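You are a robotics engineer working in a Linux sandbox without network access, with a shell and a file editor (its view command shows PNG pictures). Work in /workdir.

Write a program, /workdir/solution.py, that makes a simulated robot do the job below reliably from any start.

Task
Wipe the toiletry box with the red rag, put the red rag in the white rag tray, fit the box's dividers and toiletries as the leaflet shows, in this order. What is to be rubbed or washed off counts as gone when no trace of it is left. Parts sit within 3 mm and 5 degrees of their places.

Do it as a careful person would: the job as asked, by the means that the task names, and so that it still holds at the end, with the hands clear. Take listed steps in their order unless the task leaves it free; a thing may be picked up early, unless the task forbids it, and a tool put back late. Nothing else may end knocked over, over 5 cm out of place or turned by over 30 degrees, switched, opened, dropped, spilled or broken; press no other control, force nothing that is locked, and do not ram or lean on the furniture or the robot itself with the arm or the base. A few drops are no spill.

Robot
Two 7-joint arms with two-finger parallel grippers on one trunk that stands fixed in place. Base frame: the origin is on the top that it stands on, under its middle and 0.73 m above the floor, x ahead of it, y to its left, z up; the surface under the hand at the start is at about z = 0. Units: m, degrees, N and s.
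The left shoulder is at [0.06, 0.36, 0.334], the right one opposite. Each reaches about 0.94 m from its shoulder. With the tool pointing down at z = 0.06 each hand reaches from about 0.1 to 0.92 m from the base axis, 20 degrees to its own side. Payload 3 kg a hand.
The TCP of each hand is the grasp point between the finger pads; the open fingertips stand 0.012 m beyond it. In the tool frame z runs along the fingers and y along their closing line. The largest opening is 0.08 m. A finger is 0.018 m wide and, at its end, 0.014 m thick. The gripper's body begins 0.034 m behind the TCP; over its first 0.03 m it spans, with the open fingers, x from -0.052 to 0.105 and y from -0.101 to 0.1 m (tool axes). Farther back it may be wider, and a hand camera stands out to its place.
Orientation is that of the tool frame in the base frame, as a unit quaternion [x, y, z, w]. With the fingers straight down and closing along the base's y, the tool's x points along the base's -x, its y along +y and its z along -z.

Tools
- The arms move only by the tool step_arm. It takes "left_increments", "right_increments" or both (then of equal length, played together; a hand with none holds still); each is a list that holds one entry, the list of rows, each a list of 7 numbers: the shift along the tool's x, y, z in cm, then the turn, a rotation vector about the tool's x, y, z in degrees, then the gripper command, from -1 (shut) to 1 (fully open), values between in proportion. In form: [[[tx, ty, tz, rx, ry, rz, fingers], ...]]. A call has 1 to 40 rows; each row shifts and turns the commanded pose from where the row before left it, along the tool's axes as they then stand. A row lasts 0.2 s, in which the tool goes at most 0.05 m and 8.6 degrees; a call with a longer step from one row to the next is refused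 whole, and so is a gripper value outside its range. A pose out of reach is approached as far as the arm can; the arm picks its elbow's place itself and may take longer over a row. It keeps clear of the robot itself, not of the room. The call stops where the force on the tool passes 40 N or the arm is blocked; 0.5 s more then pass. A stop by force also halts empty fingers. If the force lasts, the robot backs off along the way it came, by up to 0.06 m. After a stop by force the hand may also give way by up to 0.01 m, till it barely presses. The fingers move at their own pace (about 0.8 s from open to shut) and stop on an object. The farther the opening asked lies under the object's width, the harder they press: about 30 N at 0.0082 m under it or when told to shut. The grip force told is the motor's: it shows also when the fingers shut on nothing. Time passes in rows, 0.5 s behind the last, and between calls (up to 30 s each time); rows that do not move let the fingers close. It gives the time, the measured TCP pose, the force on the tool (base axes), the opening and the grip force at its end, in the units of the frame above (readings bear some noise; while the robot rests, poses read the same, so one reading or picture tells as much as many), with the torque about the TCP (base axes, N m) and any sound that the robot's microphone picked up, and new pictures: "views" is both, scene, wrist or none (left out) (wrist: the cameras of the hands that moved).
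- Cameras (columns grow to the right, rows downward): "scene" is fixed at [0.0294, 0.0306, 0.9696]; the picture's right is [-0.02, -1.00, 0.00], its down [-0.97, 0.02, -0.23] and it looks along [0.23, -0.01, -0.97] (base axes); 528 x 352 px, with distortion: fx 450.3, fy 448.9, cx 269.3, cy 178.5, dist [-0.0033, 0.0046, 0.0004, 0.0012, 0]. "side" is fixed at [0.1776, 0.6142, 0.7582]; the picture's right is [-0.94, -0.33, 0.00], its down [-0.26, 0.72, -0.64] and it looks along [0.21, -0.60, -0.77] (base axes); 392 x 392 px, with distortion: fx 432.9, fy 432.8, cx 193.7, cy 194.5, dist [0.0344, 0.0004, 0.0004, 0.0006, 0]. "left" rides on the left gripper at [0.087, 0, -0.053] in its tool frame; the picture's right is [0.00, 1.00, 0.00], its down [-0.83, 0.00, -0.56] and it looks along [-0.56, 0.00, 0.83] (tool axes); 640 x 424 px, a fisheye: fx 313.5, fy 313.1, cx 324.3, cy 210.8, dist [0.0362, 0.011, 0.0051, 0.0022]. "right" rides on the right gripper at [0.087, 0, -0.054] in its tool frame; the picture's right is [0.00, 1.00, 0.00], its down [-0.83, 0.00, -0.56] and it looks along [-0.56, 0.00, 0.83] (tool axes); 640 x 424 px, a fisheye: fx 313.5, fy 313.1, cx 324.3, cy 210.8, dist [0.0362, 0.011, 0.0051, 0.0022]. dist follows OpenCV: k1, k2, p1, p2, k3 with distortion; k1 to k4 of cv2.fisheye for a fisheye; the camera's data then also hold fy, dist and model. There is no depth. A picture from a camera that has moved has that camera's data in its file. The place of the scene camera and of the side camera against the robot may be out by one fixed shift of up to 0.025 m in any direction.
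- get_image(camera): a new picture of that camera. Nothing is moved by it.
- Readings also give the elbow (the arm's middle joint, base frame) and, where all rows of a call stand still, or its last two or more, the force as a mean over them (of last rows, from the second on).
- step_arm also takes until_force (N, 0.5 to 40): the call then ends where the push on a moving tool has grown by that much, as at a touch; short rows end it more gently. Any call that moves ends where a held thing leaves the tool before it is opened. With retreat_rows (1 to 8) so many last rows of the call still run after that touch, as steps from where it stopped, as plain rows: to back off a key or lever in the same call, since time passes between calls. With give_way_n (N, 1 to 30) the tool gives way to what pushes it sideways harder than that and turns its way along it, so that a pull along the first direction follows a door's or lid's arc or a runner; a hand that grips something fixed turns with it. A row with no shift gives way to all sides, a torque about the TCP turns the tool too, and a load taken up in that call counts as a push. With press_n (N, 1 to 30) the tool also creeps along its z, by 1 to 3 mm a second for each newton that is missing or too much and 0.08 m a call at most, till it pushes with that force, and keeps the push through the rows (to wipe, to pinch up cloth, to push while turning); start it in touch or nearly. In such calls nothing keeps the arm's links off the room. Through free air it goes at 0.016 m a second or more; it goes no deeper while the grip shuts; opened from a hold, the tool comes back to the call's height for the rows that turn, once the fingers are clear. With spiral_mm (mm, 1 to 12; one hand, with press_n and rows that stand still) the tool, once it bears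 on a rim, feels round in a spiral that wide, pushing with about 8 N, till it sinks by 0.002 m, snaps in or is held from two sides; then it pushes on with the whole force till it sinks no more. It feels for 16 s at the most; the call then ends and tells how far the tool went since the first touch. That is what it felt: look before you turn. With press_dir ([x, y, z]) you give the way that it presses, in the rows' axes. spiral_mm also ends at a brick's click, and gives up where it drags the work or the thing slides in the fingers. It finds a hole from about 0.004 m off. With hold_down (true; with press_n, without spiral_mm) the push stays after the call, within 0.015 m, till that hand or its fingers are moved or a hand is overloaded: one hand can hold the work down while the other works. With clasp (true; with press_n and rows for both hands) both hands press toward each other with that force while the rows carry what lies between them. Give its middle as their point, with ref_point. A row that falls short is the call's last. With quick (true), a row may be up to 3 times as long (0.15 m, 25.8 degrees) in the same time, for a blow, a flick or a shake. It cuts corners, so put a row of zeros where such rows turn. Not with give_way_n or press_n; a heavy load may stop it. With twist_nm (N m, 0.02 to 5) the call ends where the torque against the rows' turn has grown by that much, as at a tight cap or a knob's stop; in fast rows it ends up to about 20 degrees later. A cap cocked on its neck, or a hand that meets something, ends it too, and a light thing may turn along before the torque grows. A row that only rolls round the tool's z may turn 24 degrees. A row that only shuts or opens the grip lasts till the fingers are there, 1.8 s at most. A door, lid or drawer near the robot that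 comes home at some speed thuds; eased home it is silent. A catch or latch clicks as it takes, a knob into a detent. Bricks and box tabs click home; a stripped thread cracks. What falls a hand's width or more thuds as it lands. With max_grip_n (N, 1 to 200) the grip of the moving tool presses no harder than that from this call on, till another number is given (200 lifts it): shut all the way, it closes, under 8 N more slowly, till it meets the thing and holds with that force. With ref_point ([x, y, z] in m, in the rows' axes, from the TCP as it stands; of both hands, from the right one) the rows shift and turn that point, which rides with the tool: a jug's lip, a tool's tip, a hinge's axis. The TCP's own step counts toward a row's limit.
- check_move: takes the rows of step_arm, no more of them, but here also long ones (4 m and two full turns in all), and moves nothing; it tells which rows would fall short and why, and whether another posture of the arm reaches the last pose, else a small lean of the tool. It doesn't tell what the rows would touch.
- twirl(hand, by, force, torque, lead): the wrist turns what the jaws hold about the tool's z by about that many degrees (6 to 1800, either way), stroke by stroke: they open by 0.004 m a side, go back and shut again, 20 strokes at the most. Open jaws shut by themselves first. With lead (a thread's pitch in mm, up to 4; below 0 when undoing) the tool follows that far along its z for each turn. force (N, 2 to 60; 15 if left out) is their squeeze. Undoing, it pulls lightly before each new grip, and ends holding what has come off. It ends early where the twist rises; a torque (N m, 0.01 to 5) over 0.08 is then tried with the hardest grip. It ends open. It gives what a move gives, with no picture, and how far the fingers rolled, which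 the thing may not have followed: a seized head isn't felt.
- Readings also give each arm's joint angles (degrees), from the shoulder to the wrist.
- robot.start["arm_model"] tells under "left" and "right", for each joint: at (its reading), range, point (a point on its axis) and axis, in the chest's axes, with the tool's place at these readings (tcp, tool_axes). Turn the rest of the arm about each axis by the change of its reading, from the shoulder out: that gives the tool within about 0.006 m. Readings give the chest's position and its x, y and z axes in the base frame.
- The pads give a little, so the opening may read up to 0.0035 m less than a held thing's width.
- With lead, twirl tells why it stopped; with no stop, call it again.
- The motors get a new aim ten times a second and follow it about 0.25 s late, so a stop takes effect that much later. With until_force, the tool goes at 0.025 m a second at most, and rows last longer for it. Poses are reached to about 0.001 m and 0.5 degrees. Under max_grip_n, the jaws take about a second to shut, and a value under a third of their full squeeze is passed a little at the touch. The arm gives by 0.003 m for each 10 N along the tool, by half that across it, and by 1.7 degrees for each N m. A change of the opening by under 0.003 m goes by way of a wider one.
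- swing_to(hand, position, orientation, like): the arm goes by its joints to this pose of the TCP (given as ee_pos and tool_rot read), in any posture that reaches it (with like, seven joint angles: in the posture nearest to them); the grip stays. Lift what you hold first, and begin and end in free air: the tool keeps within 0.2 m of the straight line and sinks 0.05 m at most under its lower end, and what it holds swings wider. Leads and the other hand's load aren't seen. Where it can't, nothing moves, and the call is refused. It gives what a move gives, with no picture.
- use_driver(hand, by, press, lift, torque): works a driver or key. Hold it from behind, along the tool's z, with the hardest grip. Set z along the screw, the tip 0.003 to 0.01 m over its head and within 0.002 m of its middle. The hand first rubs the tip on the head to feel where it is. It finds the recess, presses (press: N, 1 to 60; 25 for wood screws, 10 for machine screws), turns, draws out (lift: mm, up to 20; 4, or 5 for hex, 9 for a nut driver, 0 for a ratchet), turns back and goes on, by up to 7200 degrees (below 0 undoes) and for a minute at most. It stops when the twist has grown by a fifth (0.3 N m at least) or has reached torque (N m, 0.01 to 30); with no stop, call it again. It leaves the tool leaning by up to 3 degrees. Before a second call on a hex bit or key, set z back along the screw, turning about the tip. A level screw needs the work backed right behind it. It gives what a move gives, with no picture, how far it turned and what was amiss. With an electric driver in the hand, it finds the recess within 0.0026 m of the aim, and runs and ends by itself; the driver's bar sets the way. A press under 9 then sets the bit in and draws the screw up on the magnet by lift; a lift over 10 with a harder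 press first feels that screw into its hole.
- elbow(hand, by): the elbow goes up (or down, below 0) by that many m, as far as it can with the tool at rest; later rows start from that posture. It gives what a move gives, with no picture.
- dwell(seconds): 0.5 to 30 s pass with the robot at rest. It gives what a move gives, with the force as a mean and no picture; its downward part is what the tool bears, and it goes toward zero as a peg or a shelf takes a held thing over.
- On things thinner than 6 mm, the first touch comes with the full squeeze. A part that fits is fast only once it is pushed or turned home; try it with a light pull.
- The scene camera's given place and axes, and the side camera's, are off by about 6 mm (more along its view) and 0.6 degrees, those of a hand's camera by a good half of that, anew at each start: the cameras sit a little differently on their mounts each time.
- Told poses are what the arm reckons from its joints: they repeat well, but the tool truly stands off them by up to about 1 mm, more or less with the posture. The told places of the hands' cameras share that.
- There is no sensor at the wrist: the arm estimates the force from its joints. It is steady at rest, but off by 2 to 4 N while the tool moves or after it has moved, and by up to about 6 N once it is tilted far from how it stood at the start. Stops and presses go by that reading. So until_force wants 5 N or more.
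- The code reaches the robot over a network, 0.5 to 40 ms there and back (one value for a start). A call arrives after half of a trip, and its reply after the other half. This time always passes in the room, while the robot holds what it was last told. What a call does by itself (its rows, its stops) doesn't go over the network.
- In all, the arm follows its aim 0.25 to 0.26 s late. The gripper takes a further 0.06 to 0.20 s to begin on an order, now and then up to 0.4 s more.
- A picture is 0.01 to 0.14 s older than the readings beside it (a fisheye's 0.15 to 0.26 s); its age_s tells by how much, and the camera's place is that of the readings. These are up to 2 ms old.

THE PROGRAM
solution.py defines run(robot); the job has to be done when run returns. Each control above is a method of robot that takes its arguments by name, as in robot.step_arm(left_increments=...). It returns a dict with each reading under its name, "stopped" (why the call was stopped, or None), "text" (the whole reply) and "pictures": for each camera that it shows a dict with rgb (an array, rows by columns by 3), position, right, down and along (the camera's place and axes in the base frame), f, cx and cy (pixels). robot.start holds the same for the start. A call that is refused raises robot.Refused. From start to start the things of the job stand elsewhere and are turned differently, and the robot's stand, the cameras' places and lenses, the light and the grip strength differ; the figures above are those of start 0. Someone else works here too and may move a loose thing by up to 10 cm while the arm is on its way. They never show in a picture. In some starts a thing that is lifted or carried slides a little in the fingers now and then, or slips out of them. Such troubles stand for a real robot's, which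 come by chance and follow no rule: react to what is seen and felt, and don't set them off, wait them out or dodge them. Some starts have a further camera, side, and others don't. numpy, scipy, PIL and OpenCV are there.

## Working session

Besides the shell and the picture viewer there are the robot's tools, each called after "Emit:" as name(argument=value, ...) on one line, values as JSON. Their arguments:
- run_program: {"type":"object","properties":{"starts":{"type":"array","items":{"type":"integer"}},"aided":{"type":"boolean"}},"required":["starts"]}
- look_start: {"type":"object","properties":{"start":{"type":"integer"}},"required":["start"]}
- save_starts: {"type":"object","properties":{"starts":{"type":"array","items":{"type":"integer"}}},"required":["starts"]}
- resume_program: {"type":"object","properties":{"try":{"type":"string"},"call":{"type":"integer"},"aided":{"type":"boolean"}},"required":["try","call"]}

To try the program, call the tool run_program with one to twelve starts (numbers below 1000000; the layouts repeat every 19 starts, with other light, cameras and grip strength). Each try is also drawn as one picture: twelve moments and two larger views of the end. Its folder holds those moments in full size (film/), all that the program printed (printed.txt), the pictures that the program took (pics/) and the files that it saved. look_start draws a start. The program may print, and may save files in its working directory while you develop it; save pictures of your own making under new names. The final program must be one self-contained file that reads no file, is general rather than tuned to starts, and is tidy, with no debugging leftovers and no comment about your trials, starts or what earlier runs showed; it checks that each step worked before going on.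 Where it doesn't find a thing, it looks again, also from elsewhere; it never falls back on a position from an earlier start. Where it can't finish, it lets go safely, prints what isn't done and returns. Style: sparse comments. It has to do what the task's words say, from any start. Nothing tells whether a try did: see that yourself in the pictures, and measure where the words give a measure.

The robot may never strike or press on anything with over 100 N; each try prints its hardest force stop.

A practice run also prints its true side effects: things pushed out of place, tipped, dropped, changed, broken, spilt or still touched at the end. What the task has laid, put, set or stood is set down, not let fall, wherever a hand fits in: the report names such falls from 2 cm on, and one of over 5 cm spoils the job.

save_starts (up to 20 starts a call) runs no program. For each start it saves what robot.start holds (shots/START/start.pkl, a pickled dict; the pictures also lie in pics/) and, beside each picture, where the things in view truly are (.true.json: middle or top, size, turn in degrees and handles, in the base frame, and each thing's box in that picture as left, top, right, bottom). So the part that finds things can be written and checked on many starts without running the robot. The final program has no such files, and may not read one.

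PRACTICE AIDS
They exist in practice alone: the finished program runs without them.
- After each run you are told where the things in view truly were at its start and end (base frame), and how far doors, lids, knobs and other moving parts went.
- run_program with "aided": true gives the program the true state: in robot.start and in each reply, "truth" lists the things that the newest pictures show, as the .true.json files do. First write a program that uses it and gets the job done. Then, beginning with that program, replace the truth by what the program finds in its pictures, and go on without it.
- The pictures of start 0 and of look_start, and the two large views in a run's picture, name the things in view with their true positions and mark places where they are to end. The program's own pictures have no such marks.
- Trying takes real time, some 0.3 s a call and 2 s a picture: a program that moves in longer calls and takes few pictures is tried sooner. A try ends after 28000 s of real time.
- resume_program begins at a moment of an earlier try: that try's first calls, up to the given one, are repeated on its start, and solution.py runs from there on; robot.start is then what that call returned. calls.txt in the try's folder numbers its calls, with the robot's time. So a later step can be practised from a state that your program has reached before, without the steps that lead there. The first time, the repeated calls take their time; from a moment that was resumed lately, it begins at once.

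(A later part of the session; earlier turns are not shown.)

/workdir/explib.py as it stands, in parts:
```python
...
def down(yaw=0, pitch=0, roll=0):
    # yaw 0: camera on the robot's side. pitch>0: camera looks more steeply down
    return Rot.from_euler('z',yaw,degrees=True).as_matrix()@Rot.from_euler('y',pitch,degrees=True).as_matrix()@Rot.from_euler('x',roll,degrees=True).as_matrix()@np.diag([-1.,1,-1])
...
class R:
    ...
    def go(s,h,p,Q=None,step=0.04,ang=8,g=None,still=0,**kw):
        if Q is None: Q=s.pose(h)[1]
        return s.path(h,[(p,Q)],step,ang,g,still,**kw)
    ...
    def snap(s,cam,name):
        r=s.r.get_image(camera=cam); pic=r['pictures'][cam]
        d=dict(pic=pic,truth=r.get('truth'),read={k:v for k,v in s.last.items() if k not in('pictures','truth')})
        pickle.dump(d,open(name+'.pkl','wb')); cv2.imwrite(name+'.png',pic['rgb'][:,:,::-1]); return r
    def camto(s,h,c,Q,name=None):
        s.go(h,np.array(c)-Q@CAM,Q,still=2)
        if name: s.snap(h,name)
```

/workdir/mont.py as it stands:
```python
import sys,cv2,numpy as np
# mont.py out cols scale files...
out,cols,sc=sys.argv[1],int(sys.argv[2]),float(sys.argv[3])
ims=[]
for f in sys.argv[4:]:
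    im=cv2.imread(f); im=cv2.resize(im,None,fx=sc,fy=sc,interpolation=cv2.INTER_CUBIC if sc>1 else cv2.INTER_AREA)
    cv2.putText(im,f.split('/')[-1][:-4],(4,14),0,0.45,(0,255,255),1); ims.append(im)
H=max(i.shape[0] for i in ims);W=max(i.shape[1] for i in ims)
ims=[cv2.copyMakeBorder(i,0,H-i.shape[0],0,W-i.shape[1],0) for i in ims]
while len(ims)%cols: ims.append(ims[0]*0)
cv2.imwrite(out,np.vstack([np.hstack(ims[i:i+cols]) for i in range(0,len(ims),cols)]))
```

View /workdir/v/m.png

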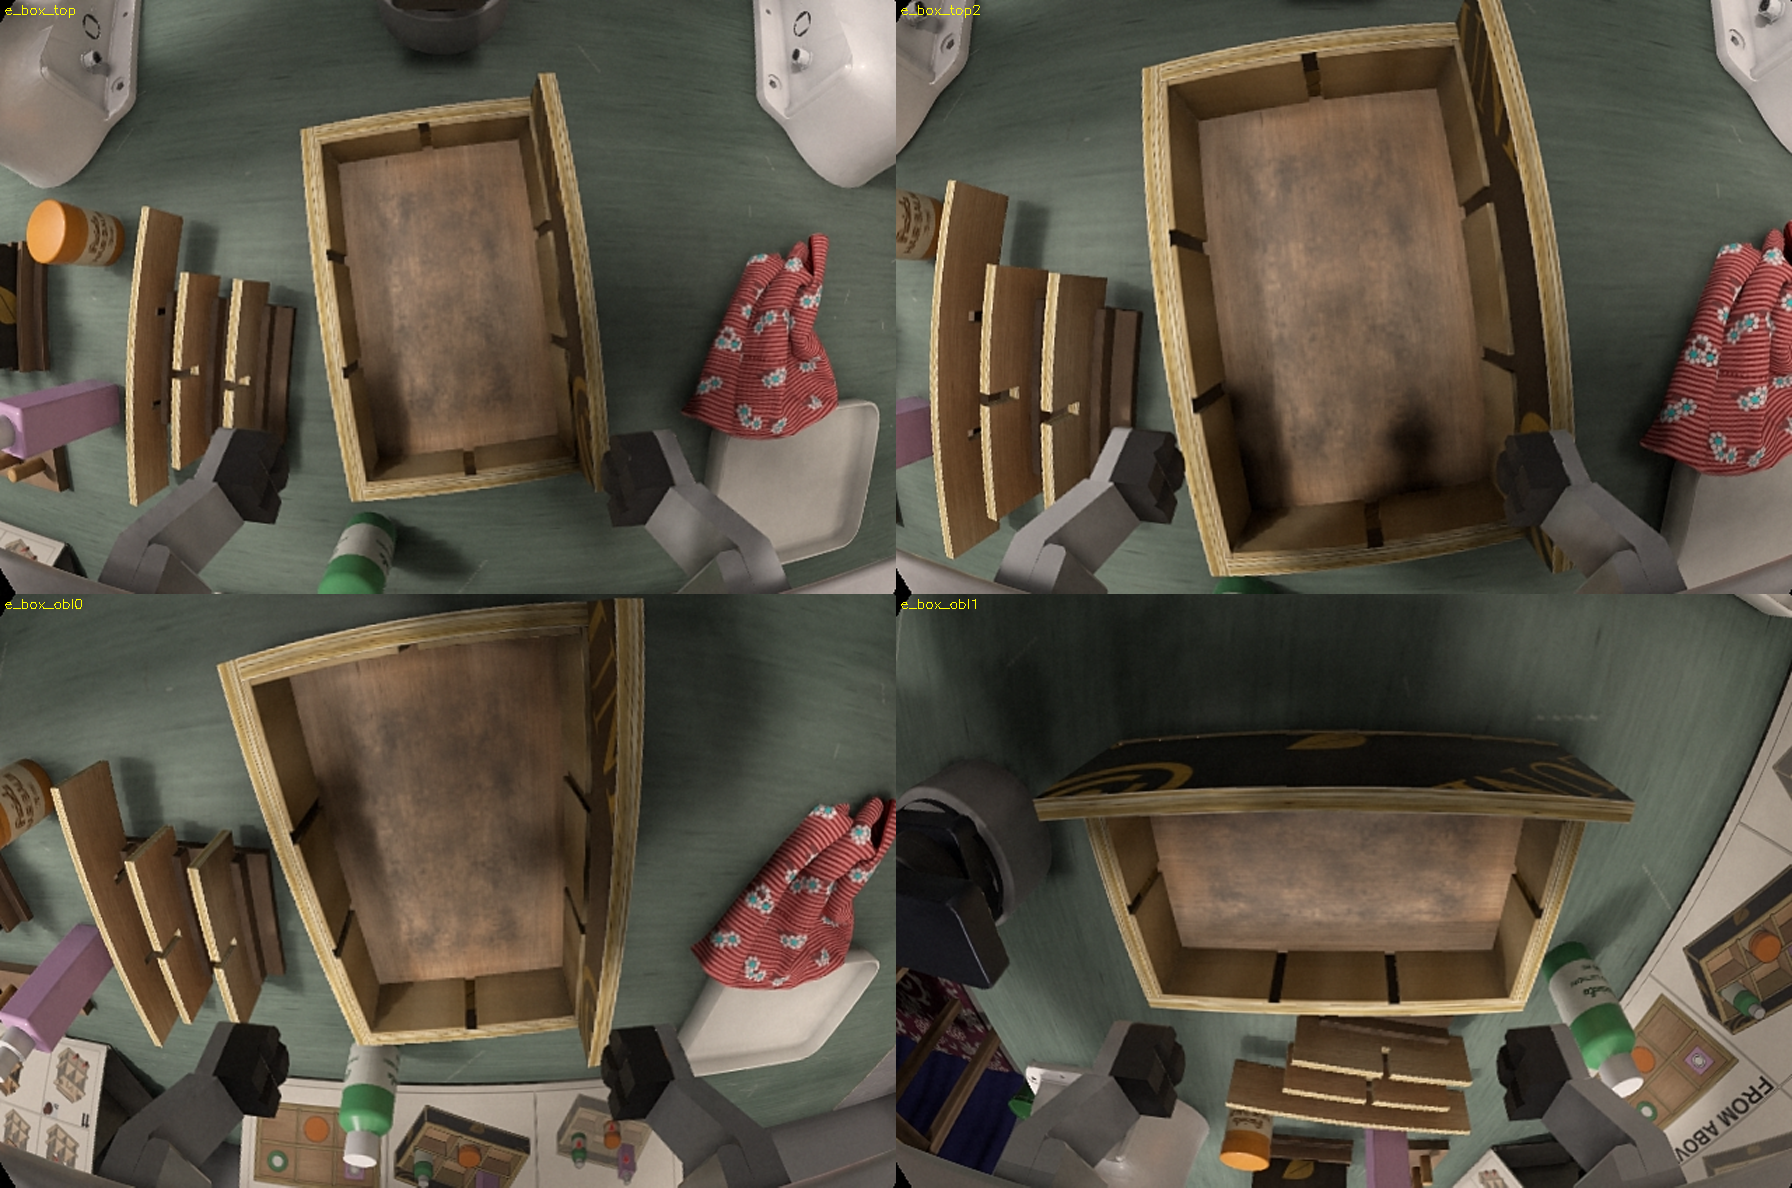

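View /workdir/v/m2.png

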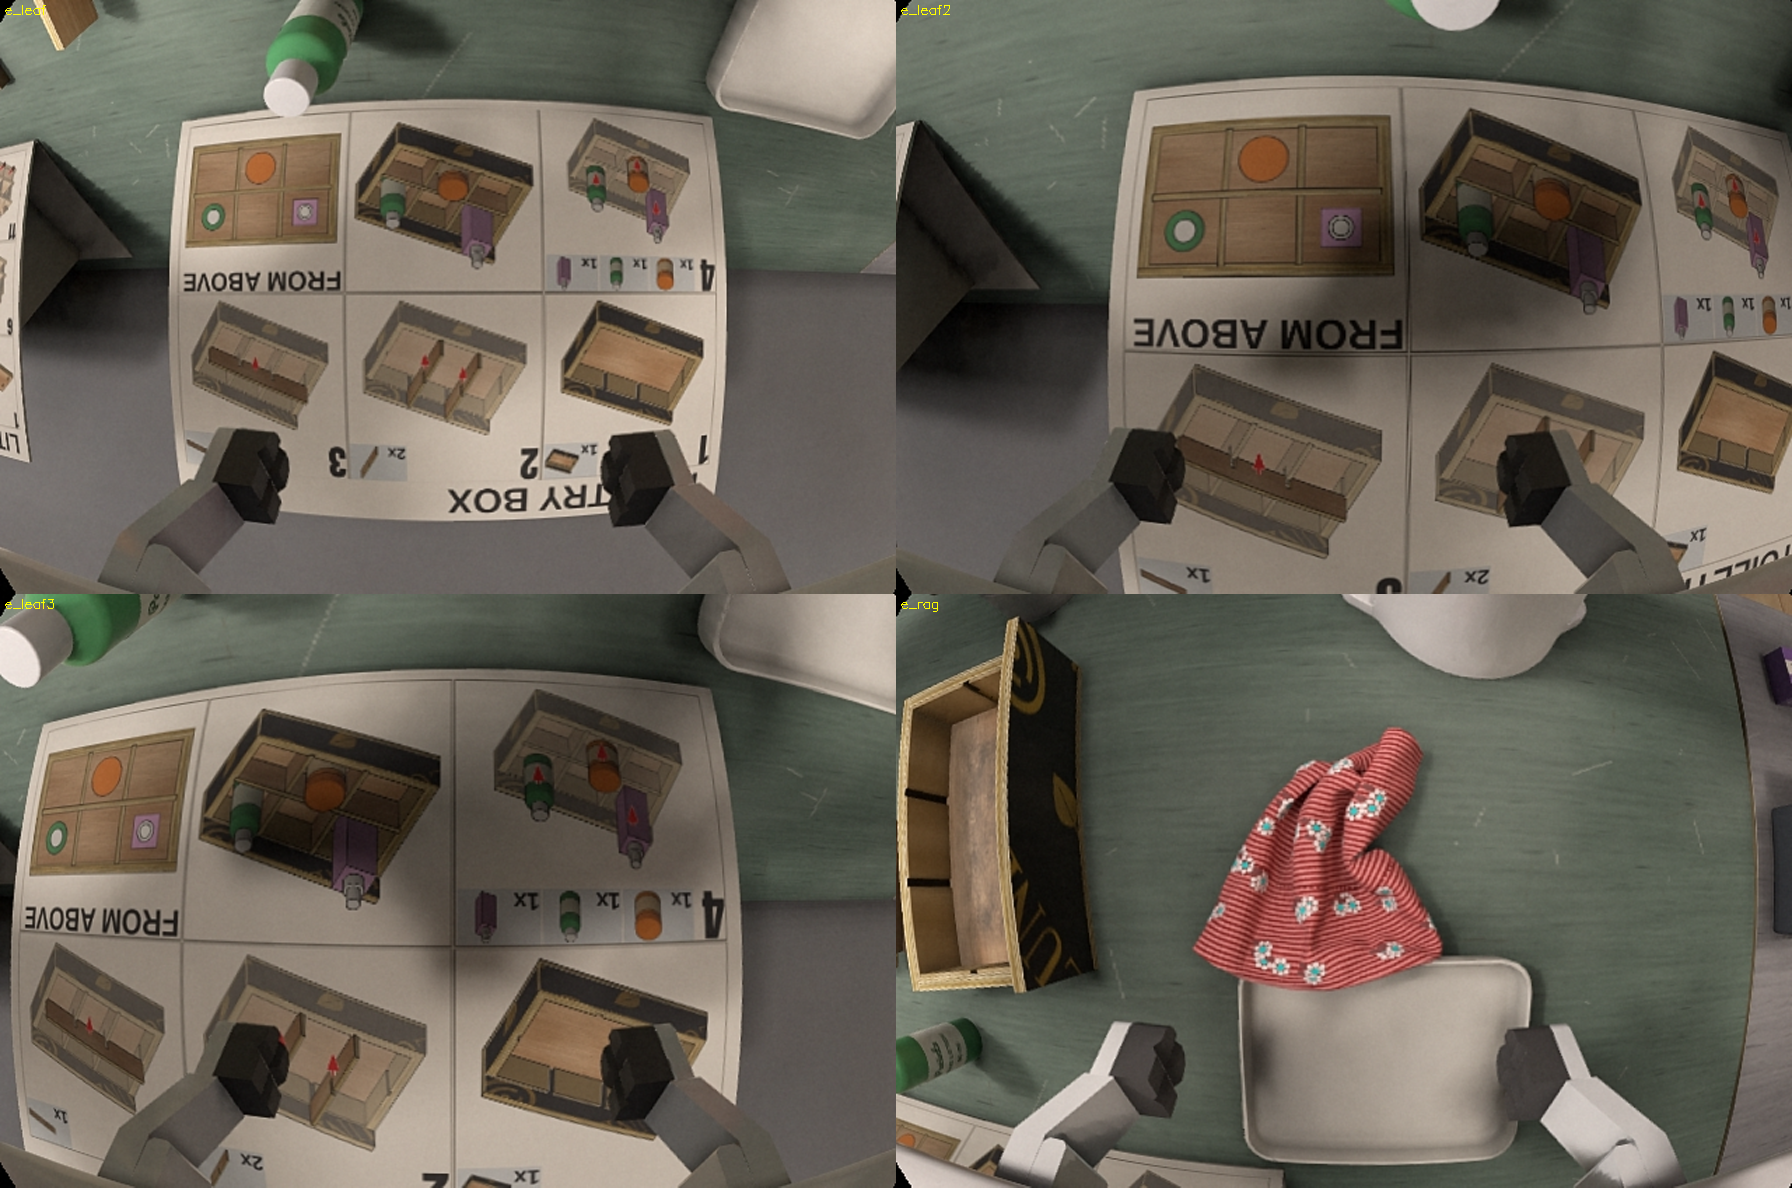

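View /workdir/v/m3.png

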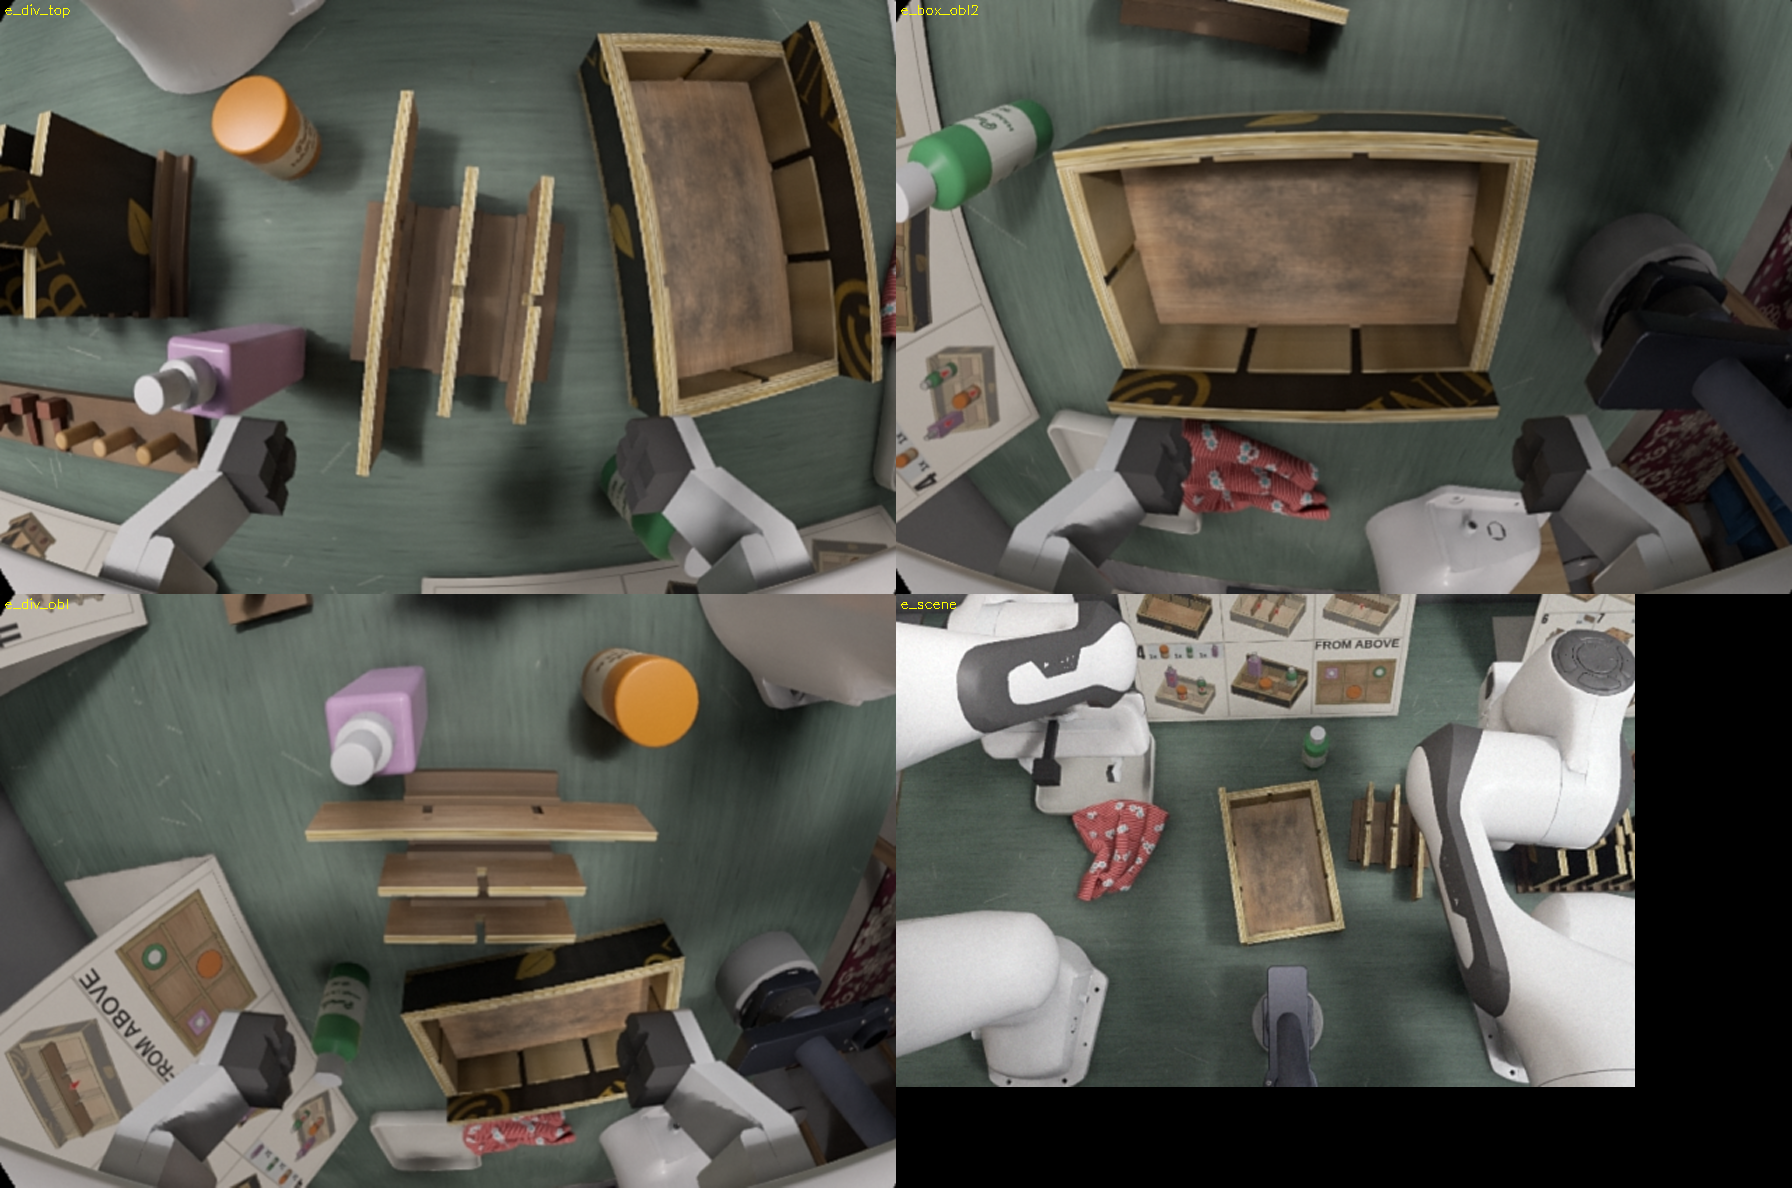

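```bash
cd /workdir; cat > vis0.py <<'EOF'
import numpy as np, cv2, pickle
from scipy.spatial.transform import Rotation as Rot
def project(pic,P):
    R=np.array([pic['right'],pic['down'],pic['along']]); c=(np.asarray(P,float)-pic['position'])@R.T
    k=pic['dist']
    if pic['model']=='fisheye':
        r=np.hypot(c[...,0],c[...,1])+1e-12; t=np.arctan2(r,c[...,2]); t2=t*t
        s=t*(1+t2*(k[0]+t2*(k[1]+t2*(k[2]+t2*k[3]))))/r
        x,y=c[...,0]*s,c[...,1]*s
    else:
        a,b=c[...,0]/c[...,2],c[...,1]/c[...,2]; r2=a*a+b*b; s=1+r2*(k[0]+r2*(k[1]+r2*k[4]))
        x=a*s+2*k[2]*a*b+k[3]*(r2+2*a*a); y=b*s+k[2]*(r2+2*b*b)+2*k[3]*a*b
    return np.stack([pic['f']*x+pic['cx'],pic['fy']*y+pic['cy']],-1)
def plane(pic,o,u,v,W,H,res):
    a,b=np.meshgrid((np.arange(W)-W/2)*res,(np.arange(H)-H/2)*res)
    P=np.array(o)+a[...,None]*np.array(u)+b[...,None]*np.array(v)
    uv=project(pic,P).astype(np.float32)
    return cv2.remap(pic['rgb'][:,:,::-1],uv[...,0],uv[...,1],cv2.INTER_CUBIC)
def load(f): return pickle.load(open(f,'rb'))
EOF
python3 -c "
from vis0 import *
D='runs/002_start0/'
p=load(D+'e_leaf3.pkl')['pic']; p2=load(D+'e_leaf2.pkl')['pic']; p1=load(D+'e_leaf.pkl')['pic']
t=np.radians(30)
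o=[0.4805+0.15*np.sin(t),0.017,0.15*np.cos(t)]
a=plane(p,o,[0,-1,0],[-np.sin(t),0,-np.cos(t)],1500,1100,0.0003)
b=plane(p2,o,[0,-1,0],[-np.sin(t),0,-np.cos(t)],1500,1100,0.0003)
a[:,950:]=b[:,950:]
cv2.imwrite('v/leaf.png',np.clip(a*1.5,0,255).astype(np.uint8))
y=np.radians(8);u=[np.cos(y),np.sin(y),0];v=[np.sin(y),-np.cos(y),0]
ims=[]
for n,z in [('e_box_top2',0.053),('e_box_top2',0.009),('e_box_obl2',0.053),('e_box_obl2',0.009)]:
    im=plane(load(D+n+'.pkl')['pic'],[0.232,0.005,z],u,v,900,640,0.0003); ims.append(im)
cv2.imwrite('v/box.png',np.vstack([np.hstack(ims[:2]),np.hstack(ims[2:])]))
"
```

```text
(no output)
```

View /workdir/v/leaf.png

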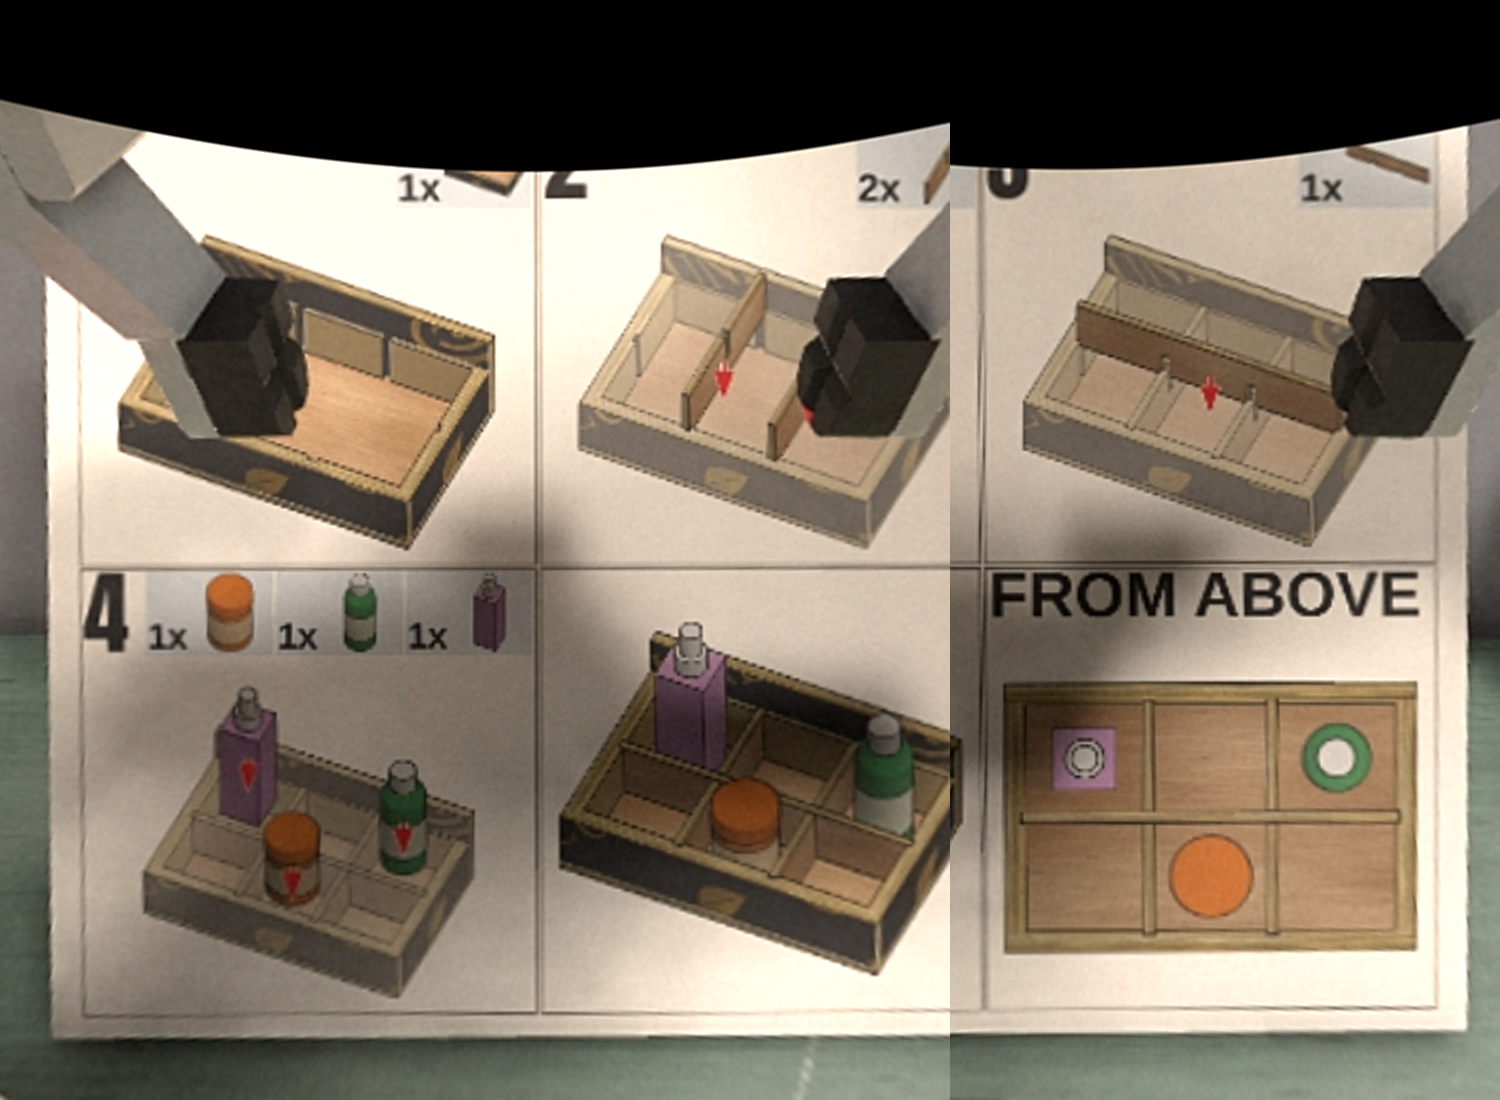

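View /workdir/v/box.png

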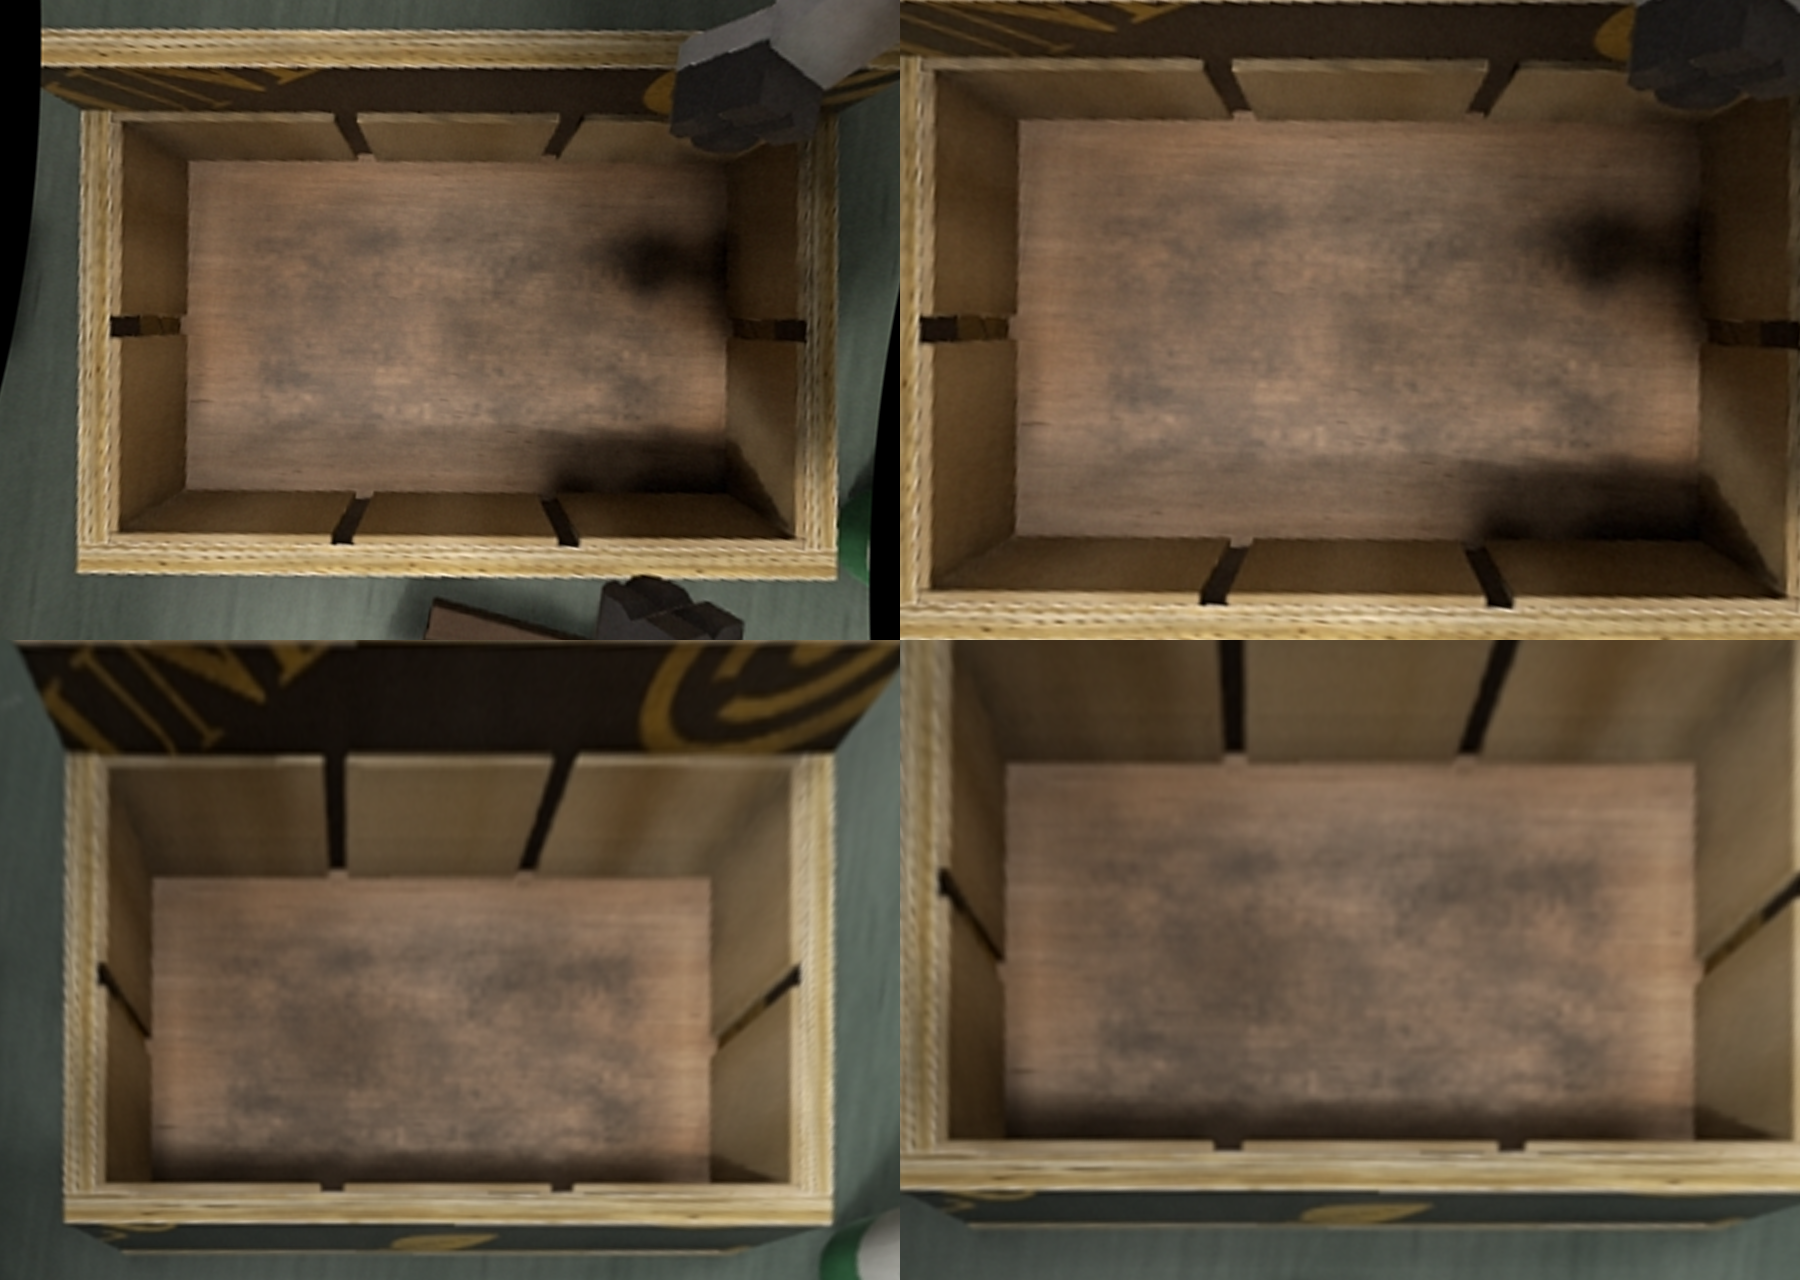

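View /workdir/runs/002_start0/film.png

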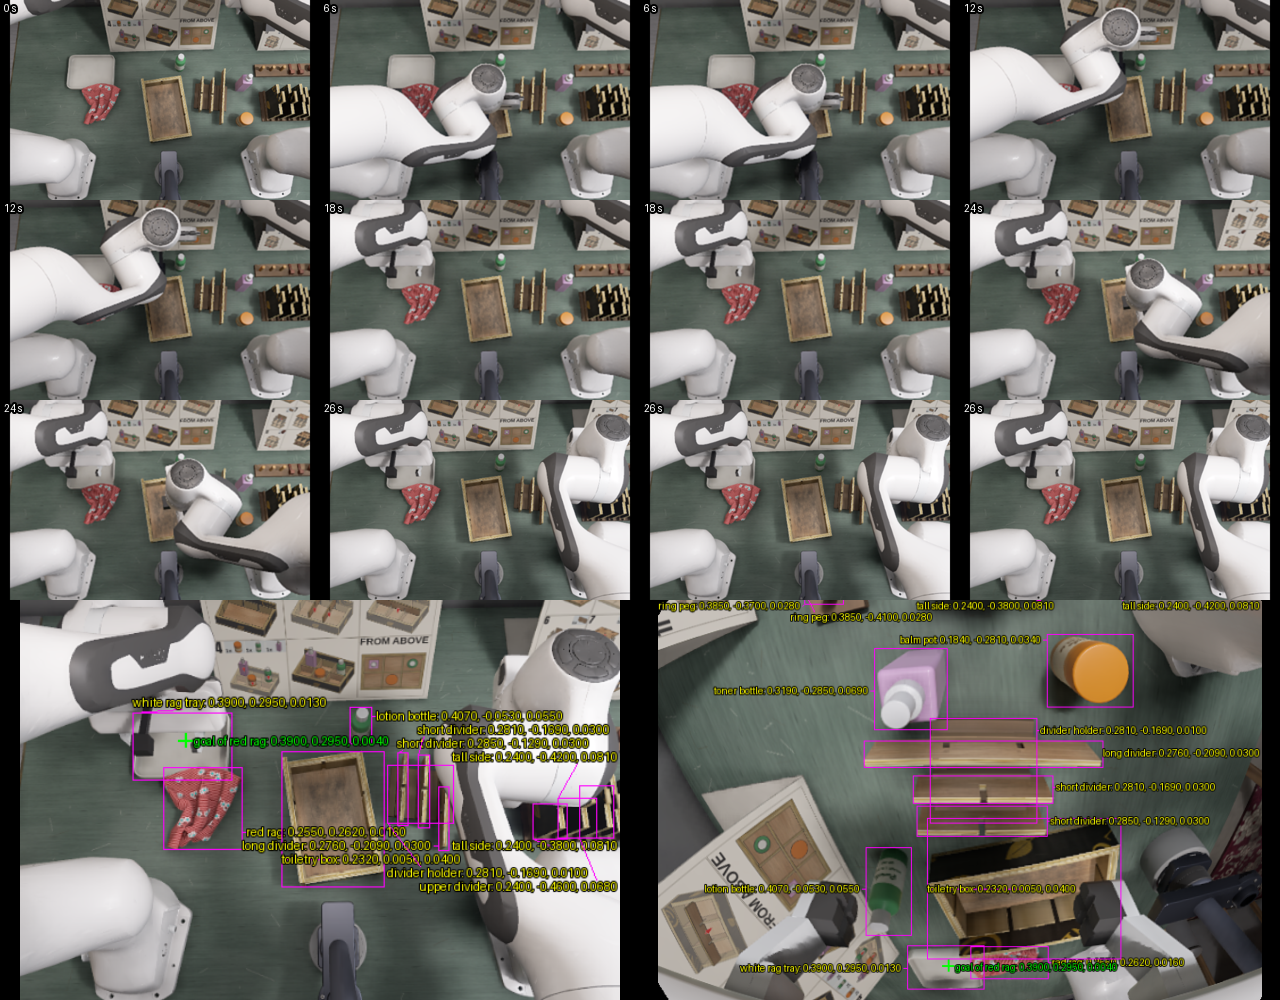

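```bash
cd /workdir; cat > ex2_body.py <<'EOF'
def run(robot):
    r=R(robot)
    r.camto('right',[0.25,-0.02,0.2],down(90,-35))
    r.go('left',[0.262,0.262,0.08],down(0),g=0.6,still=2)
    r.snap('left','a0'); r.snap('right','a0r')
    r.go('left',[0.262,0.262,0.035],down(0))
    r.go('left',[0.262,0.262,0.005],down(0),until_force=6); print(r.last['text'])
    r.snap('left','a1'); r.snap('right','a1r')
    r.last=robot.step_arm(left_increments=[[[0,0,0,0,0,0,-1]]*7],press_n=4); r.g['left']=-1; print(r.last['text'])
    r.snap('left','a2'); r.snap('right','a2r')
    r.go('left',[0.262,0.262,0.2],down(0),step=0.02,still=3)
    r.snap('left','a3'); r.snap('right','a3r'); t=r.snap('side','a3s'); print([x for x in t['truth'] if x['name']=='red rag'])
EOF
cat explib.py ex2_body.py > solution.py
```

```text
(no output)
```

Emit:
run_program(starts=[0], aided=true)

```text
start 0: the program ran to its end; ended at 12 s after 15 calls; force stops 0; side effects: none; picture: runs/003_start0/film.png
truly, at the start (base frame, m): red rag middle [0.255, 0.262, 0.016], its own corners [[0.189, 0.319, 0.001], [0.195, 0.27, 0.001], [0.317, 0.179, 0.001], [0.317, 0.321, 0.003]], 42% lying open; toiletry box middle [0.232, 0.005, 0.04], turned 8.0 degrees; white rag tray top [0.39, 0.295, 0.004], turned -91.0 degrees; short divider middle [0.285, -0.129, 0.03], turned -7.0 degrees; short divider middle [0.281, -0.169, 0.03], turned -7.0 degrees; long divider middle [0.276, -0.209, 0.03], turned -7.0 degrees; toner bottle middle [0.319, -0.285, 0.069], turned 85.0 degrees; lotion bottle middle [0.407, -0.053, 0.055], turned 87.0 degrees; balm pot middle [0.184, -0.281, 0.034], turned -88.0 degrees; toiletry leaflet middle [0.577, 0.017, 0.133], turned -90.0 degrees; ring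 peg middle [0.385, -0.37, 0.028], turned -90.0 degrees; ring peg middle [0.385, -0.41, 0.028], turned -90.0 degrees; tall side middle [0.24, -0.38, 0.081], turned 0.0 degrees; ring peg middle [0.385, -0.45, 0.028], turned -90.0 degrees; tall side middle [0.24, -0.42, 0.081], turned 0.0 degrees; divider holder middle [0.281, -0.169, 0.01], turned -7.0 degrees
truly, at the end (base frame, m): red rag middle [0.255, 0.262, 0.016], its own corners [[0.189, 0.319, 0.001], [0.195, 0.27, 0.001], [0.317, 0.179, 0.001], [0.317, 0.321, 0.003]], 42% lying open; toiletry box middle [0.232, 0.005, 0.04], turned 8.0 degrees; white rag tray top [0.39, 0.295, 0.004], turned -91.0 degrees; short divider middle [0.285, -0.129, 0.03], turned -7.0 degrees; long divider middle [0.276, -0.209, 0.03], turned -7.0 degrees; lotion bottle middle [0.407, -0.053, 0.055], turned 87.0 degrees; white rag tray middle [0.39, 0.295, 0.013], turned -91.0 degrees; toiletry leaflet middle [0.577, 0.017, 0.133], turned -90.0 degrees
20.3] 
left t 7.5 to [0.262 0.262 0.035] err mm [43.2 -9.6 83. ] deg 0.00 F [-0.3, 0.4, 1.7] w 0.064 J [-29.2, -42.2, 76.3, 173.7, 69.9, 44.0, -20.5] 
left t 8.2 to [0.262 0.262 0.005] err mm [ 43.2  -9.7 113. ] deg 0.00 F [-0.2, 0.7, 1.8] w 0.064 J [-29.2, -42.2, 76.3, 173.7, 69.9, 44.0, -20.5] 
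clock: 8.2
left_ee_pos: [0.3052, 0.2523, 0.118]
left_tool_rot: [0.0, 1.0, 0.0, 0.0]
left_force: [-0.2, 0.7, 1.8]
left_moment: [-0.14, -0.05, 0.27]
left_gripper_width: 0.064
left_finger_force: 0.1
left_joint angles: [-29.2, -42.2, 76.3, 173.7, 69.9, 44.0, -20.5]
left_elbow: [-0.0741, 0.1929, 0.581]
left hand out of reach, approached as far as the arm can: row 1 (row 1: the arm would meet the other arm; short by 0.03 m and 0.0 degrees)
right_ee_pos: [0.2506, 0.0818, 0.2067]
right_tool_rot: [0.675, -0.674, -0.213, -0.213]
right_force: [-0.1, 1.1, 1.7]
right_moment: [-0.08, -0.15, 0.13]
right_gripper_width: 0.08
right_finger_force: 0.1
right_joint angles: [77.9, -3.1, -5.1, 148.6, 85.7, 9.5, -100.0]
right_elbow: [0.0809, -0.2979, 0.654]
left joints allow a turn about the tool's z of: [180.0, 0.0]
chest position: [-0.0002, 0.0001, 0.3338]
chest axes: [[1.0, 0.0, 0.0], [0.0, 1.0, 0.0], [0.0, 0.0, 1.0]]
clock: 10.7
left_ee_pos: [0.3052, 0.252, 0.1147]
left_tool_rot: [0.0, 1.0, 0.0, 0.0]
left_force: [-0.5, 0.4, 1.8]
left_mean force: [-0.01, 0.61, 1.62]
left_moment: [0.0, -0.08, 0.23]
left_gripper_width: 0.0
left_finger_force: 23.3
left_joint angles: [-30.0, -41.3, 77.3, 173.6, 70.5, 43.1, -20.9]
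left_elbow: [-0.0689, 0.193, 0.5831]
right_ee_pos: [0.2506, 0.0817, 0.2067]
right_tool_rot: [0.675, -0.674, -0.213, -0.213]
right_force: [-0.7, 1.3, 1.8]
right_mean force: [-0.71, 1.41, 1.68]
right_moment: [-0.12, -0.21, 0.05]
right_gripper_width: 0.08
right_finger_force: 0.0
right_joint angles: [77.9, -3.1, -5.1, 148.6, 85.7, 9.5, -100.0]
right_elbow: [0.0809, -0.2979, 0.654]
left joints allow a turn about the tool's z of: [180.0, 0.0]
chest position: [-0.0002, 0.0001, 0.3338]
chest axes: [[1.0, 0.0, 0.0], [0.0, 1.0, 0.0], [0.0, 0.0, 1.0]]
left t 11.5 to [0.262 0.262 0.2  ] err mm [ 43.4  -9.9 -84.2] deg 0.00 F [-0.7, 0.3, 1.5] w 0.0 J [-29.7, -41.6, 77.0, 173.7, 70.3, 43.3, -20.7] 
[{'name': 'red rag', 'centre': [0.255, 0.262, 0.016], 'corners': [[0.189, 0.319, 0.001], [0.201, 0.241, 0.002], [0.317, 0.179, 0.001], [0.32, 0.325, 0.018]], 'top_z': 0.033, 'own_corners': [[0.189, 0.319, 0.001], [0.195, 0.27, 0.001], [0.317, 0.179, 0.001], [0.317, 0.321, 0.003]], 'lies_open': 0.42}]
```

```bash
cd /workdir; D=$(ls -d runs/* | tail -1); echo $D; cat $D/printed.txt | grep -v "^right_\|chest"; python3 mont.py v/m.png 3 1 $D/a*.png
```

```text
runs/003_start0
right t 3.3 to [0.25   0.0817 0.2065] err mm [0.4 0.3 0.2] deg 0.10 F [0.6, -0.8, 2.9] w 0.08 J [78.0, -3.1, -5.1, 148.5, 85.7, 9.5, -100.0] 
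left t 6.7 to [0.262 0.262 0.08 ] err mm [44.3 -9.7 38.9] deg 0.11 F [0.8, 0.2, 2.1] w 0.064 J [-29.0, -41.9, 75.7, 173.7, 69.2, 43.7, -20.3] 
left t 7.5 to [0.262 0.262 0.035] err mm [43.2 -9.6 83. ] deg 0.00 F [-0.3, 0.4, 1.7] w 0.064 J [-29.2, -42.2, 76.3, 173.7, 69.9, 44.0, -20.5] 
left t 8.2 to [0.262 0.262 0.005] err mm [ 43.2  -9.7 113. ] deg 0.00 F [-0.2, 0.7, 1.8] w 0.064 J [-29.2, -42.2, 76.3, 173.7, 69.9, 44.0, -20.5] 
clock: 8.2
left_ee_pos: [0.3052, 0.2523, 0.118]
left_tool_rot: [0.0, 1.0, 0.0, 0.0]
left_force: [-0.2, 0.7, 1.8]
left_moment: [-0.14, -0.05, 0.27]
left_gripper_width: 0.064
left_finger_force: 0.1
left_joint angles: [-29.2, -42.2, 76.3, 173.7, 69.9, 44.0, -20.5]
left_elbow: [-0.0741, 0.1929, 0.581]
left hand out of reach, approached as far as the arm can: row 1 (row 1: the arm would meet the other arm; short by 0.03 m and 0.0 degrees)
left joints allow a turn about the tool's z of: [180.0, 0.0]
clock: 10.7
left_ee_pos: [0.3052, 0.252, 0.1147]
left_tool_rot: [0.0, 1.0, 0.0, 0.0]
left_force: [-0.5, 0.4, 1.8]
left_mean force: [-0.01, 0.61, 1.62]
left_moment: [0.0, -0.08, 0.23]
left_gripper_width: 0.0
left_finger_force: 23.3
left_joint angles: [-30.0, -41.3, 77.3, 173.6, 70.5, 43.1, -20.9]
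left_elbow: [-0.0689, 0.193, 0.5831]
left joints allow a turn about the tool's z of: [180.0, 0.0]
left t 11.5 to [0.262 0.262 0.2  ] err mm [ 43.4  -9.9 -84.2] deg 0.00 F [-0.7, 0.3, 1.5] w 0.0 J [-29.7, -41.6, 77.0, 173.7, 70.3, 43.3, -20.7] 
[{'name': 'red rag', 'centre': [0.255, 0.262, 0.016], 'corners': [[0.189, 0.319, 0.001], [0.201, 0.241, 0.002], [0.317, 0.179, 0.001], [0.32, 0.325, 0.018]], 'top_z': 0.033, 'own_corners': [[0.189, 0.319, 0.001], [0.195, 0.27, 0.001], [0.317, 0.179, 0.001], [0.317, 0.321, 0.003]], 'lies_open': 0.42}]
```

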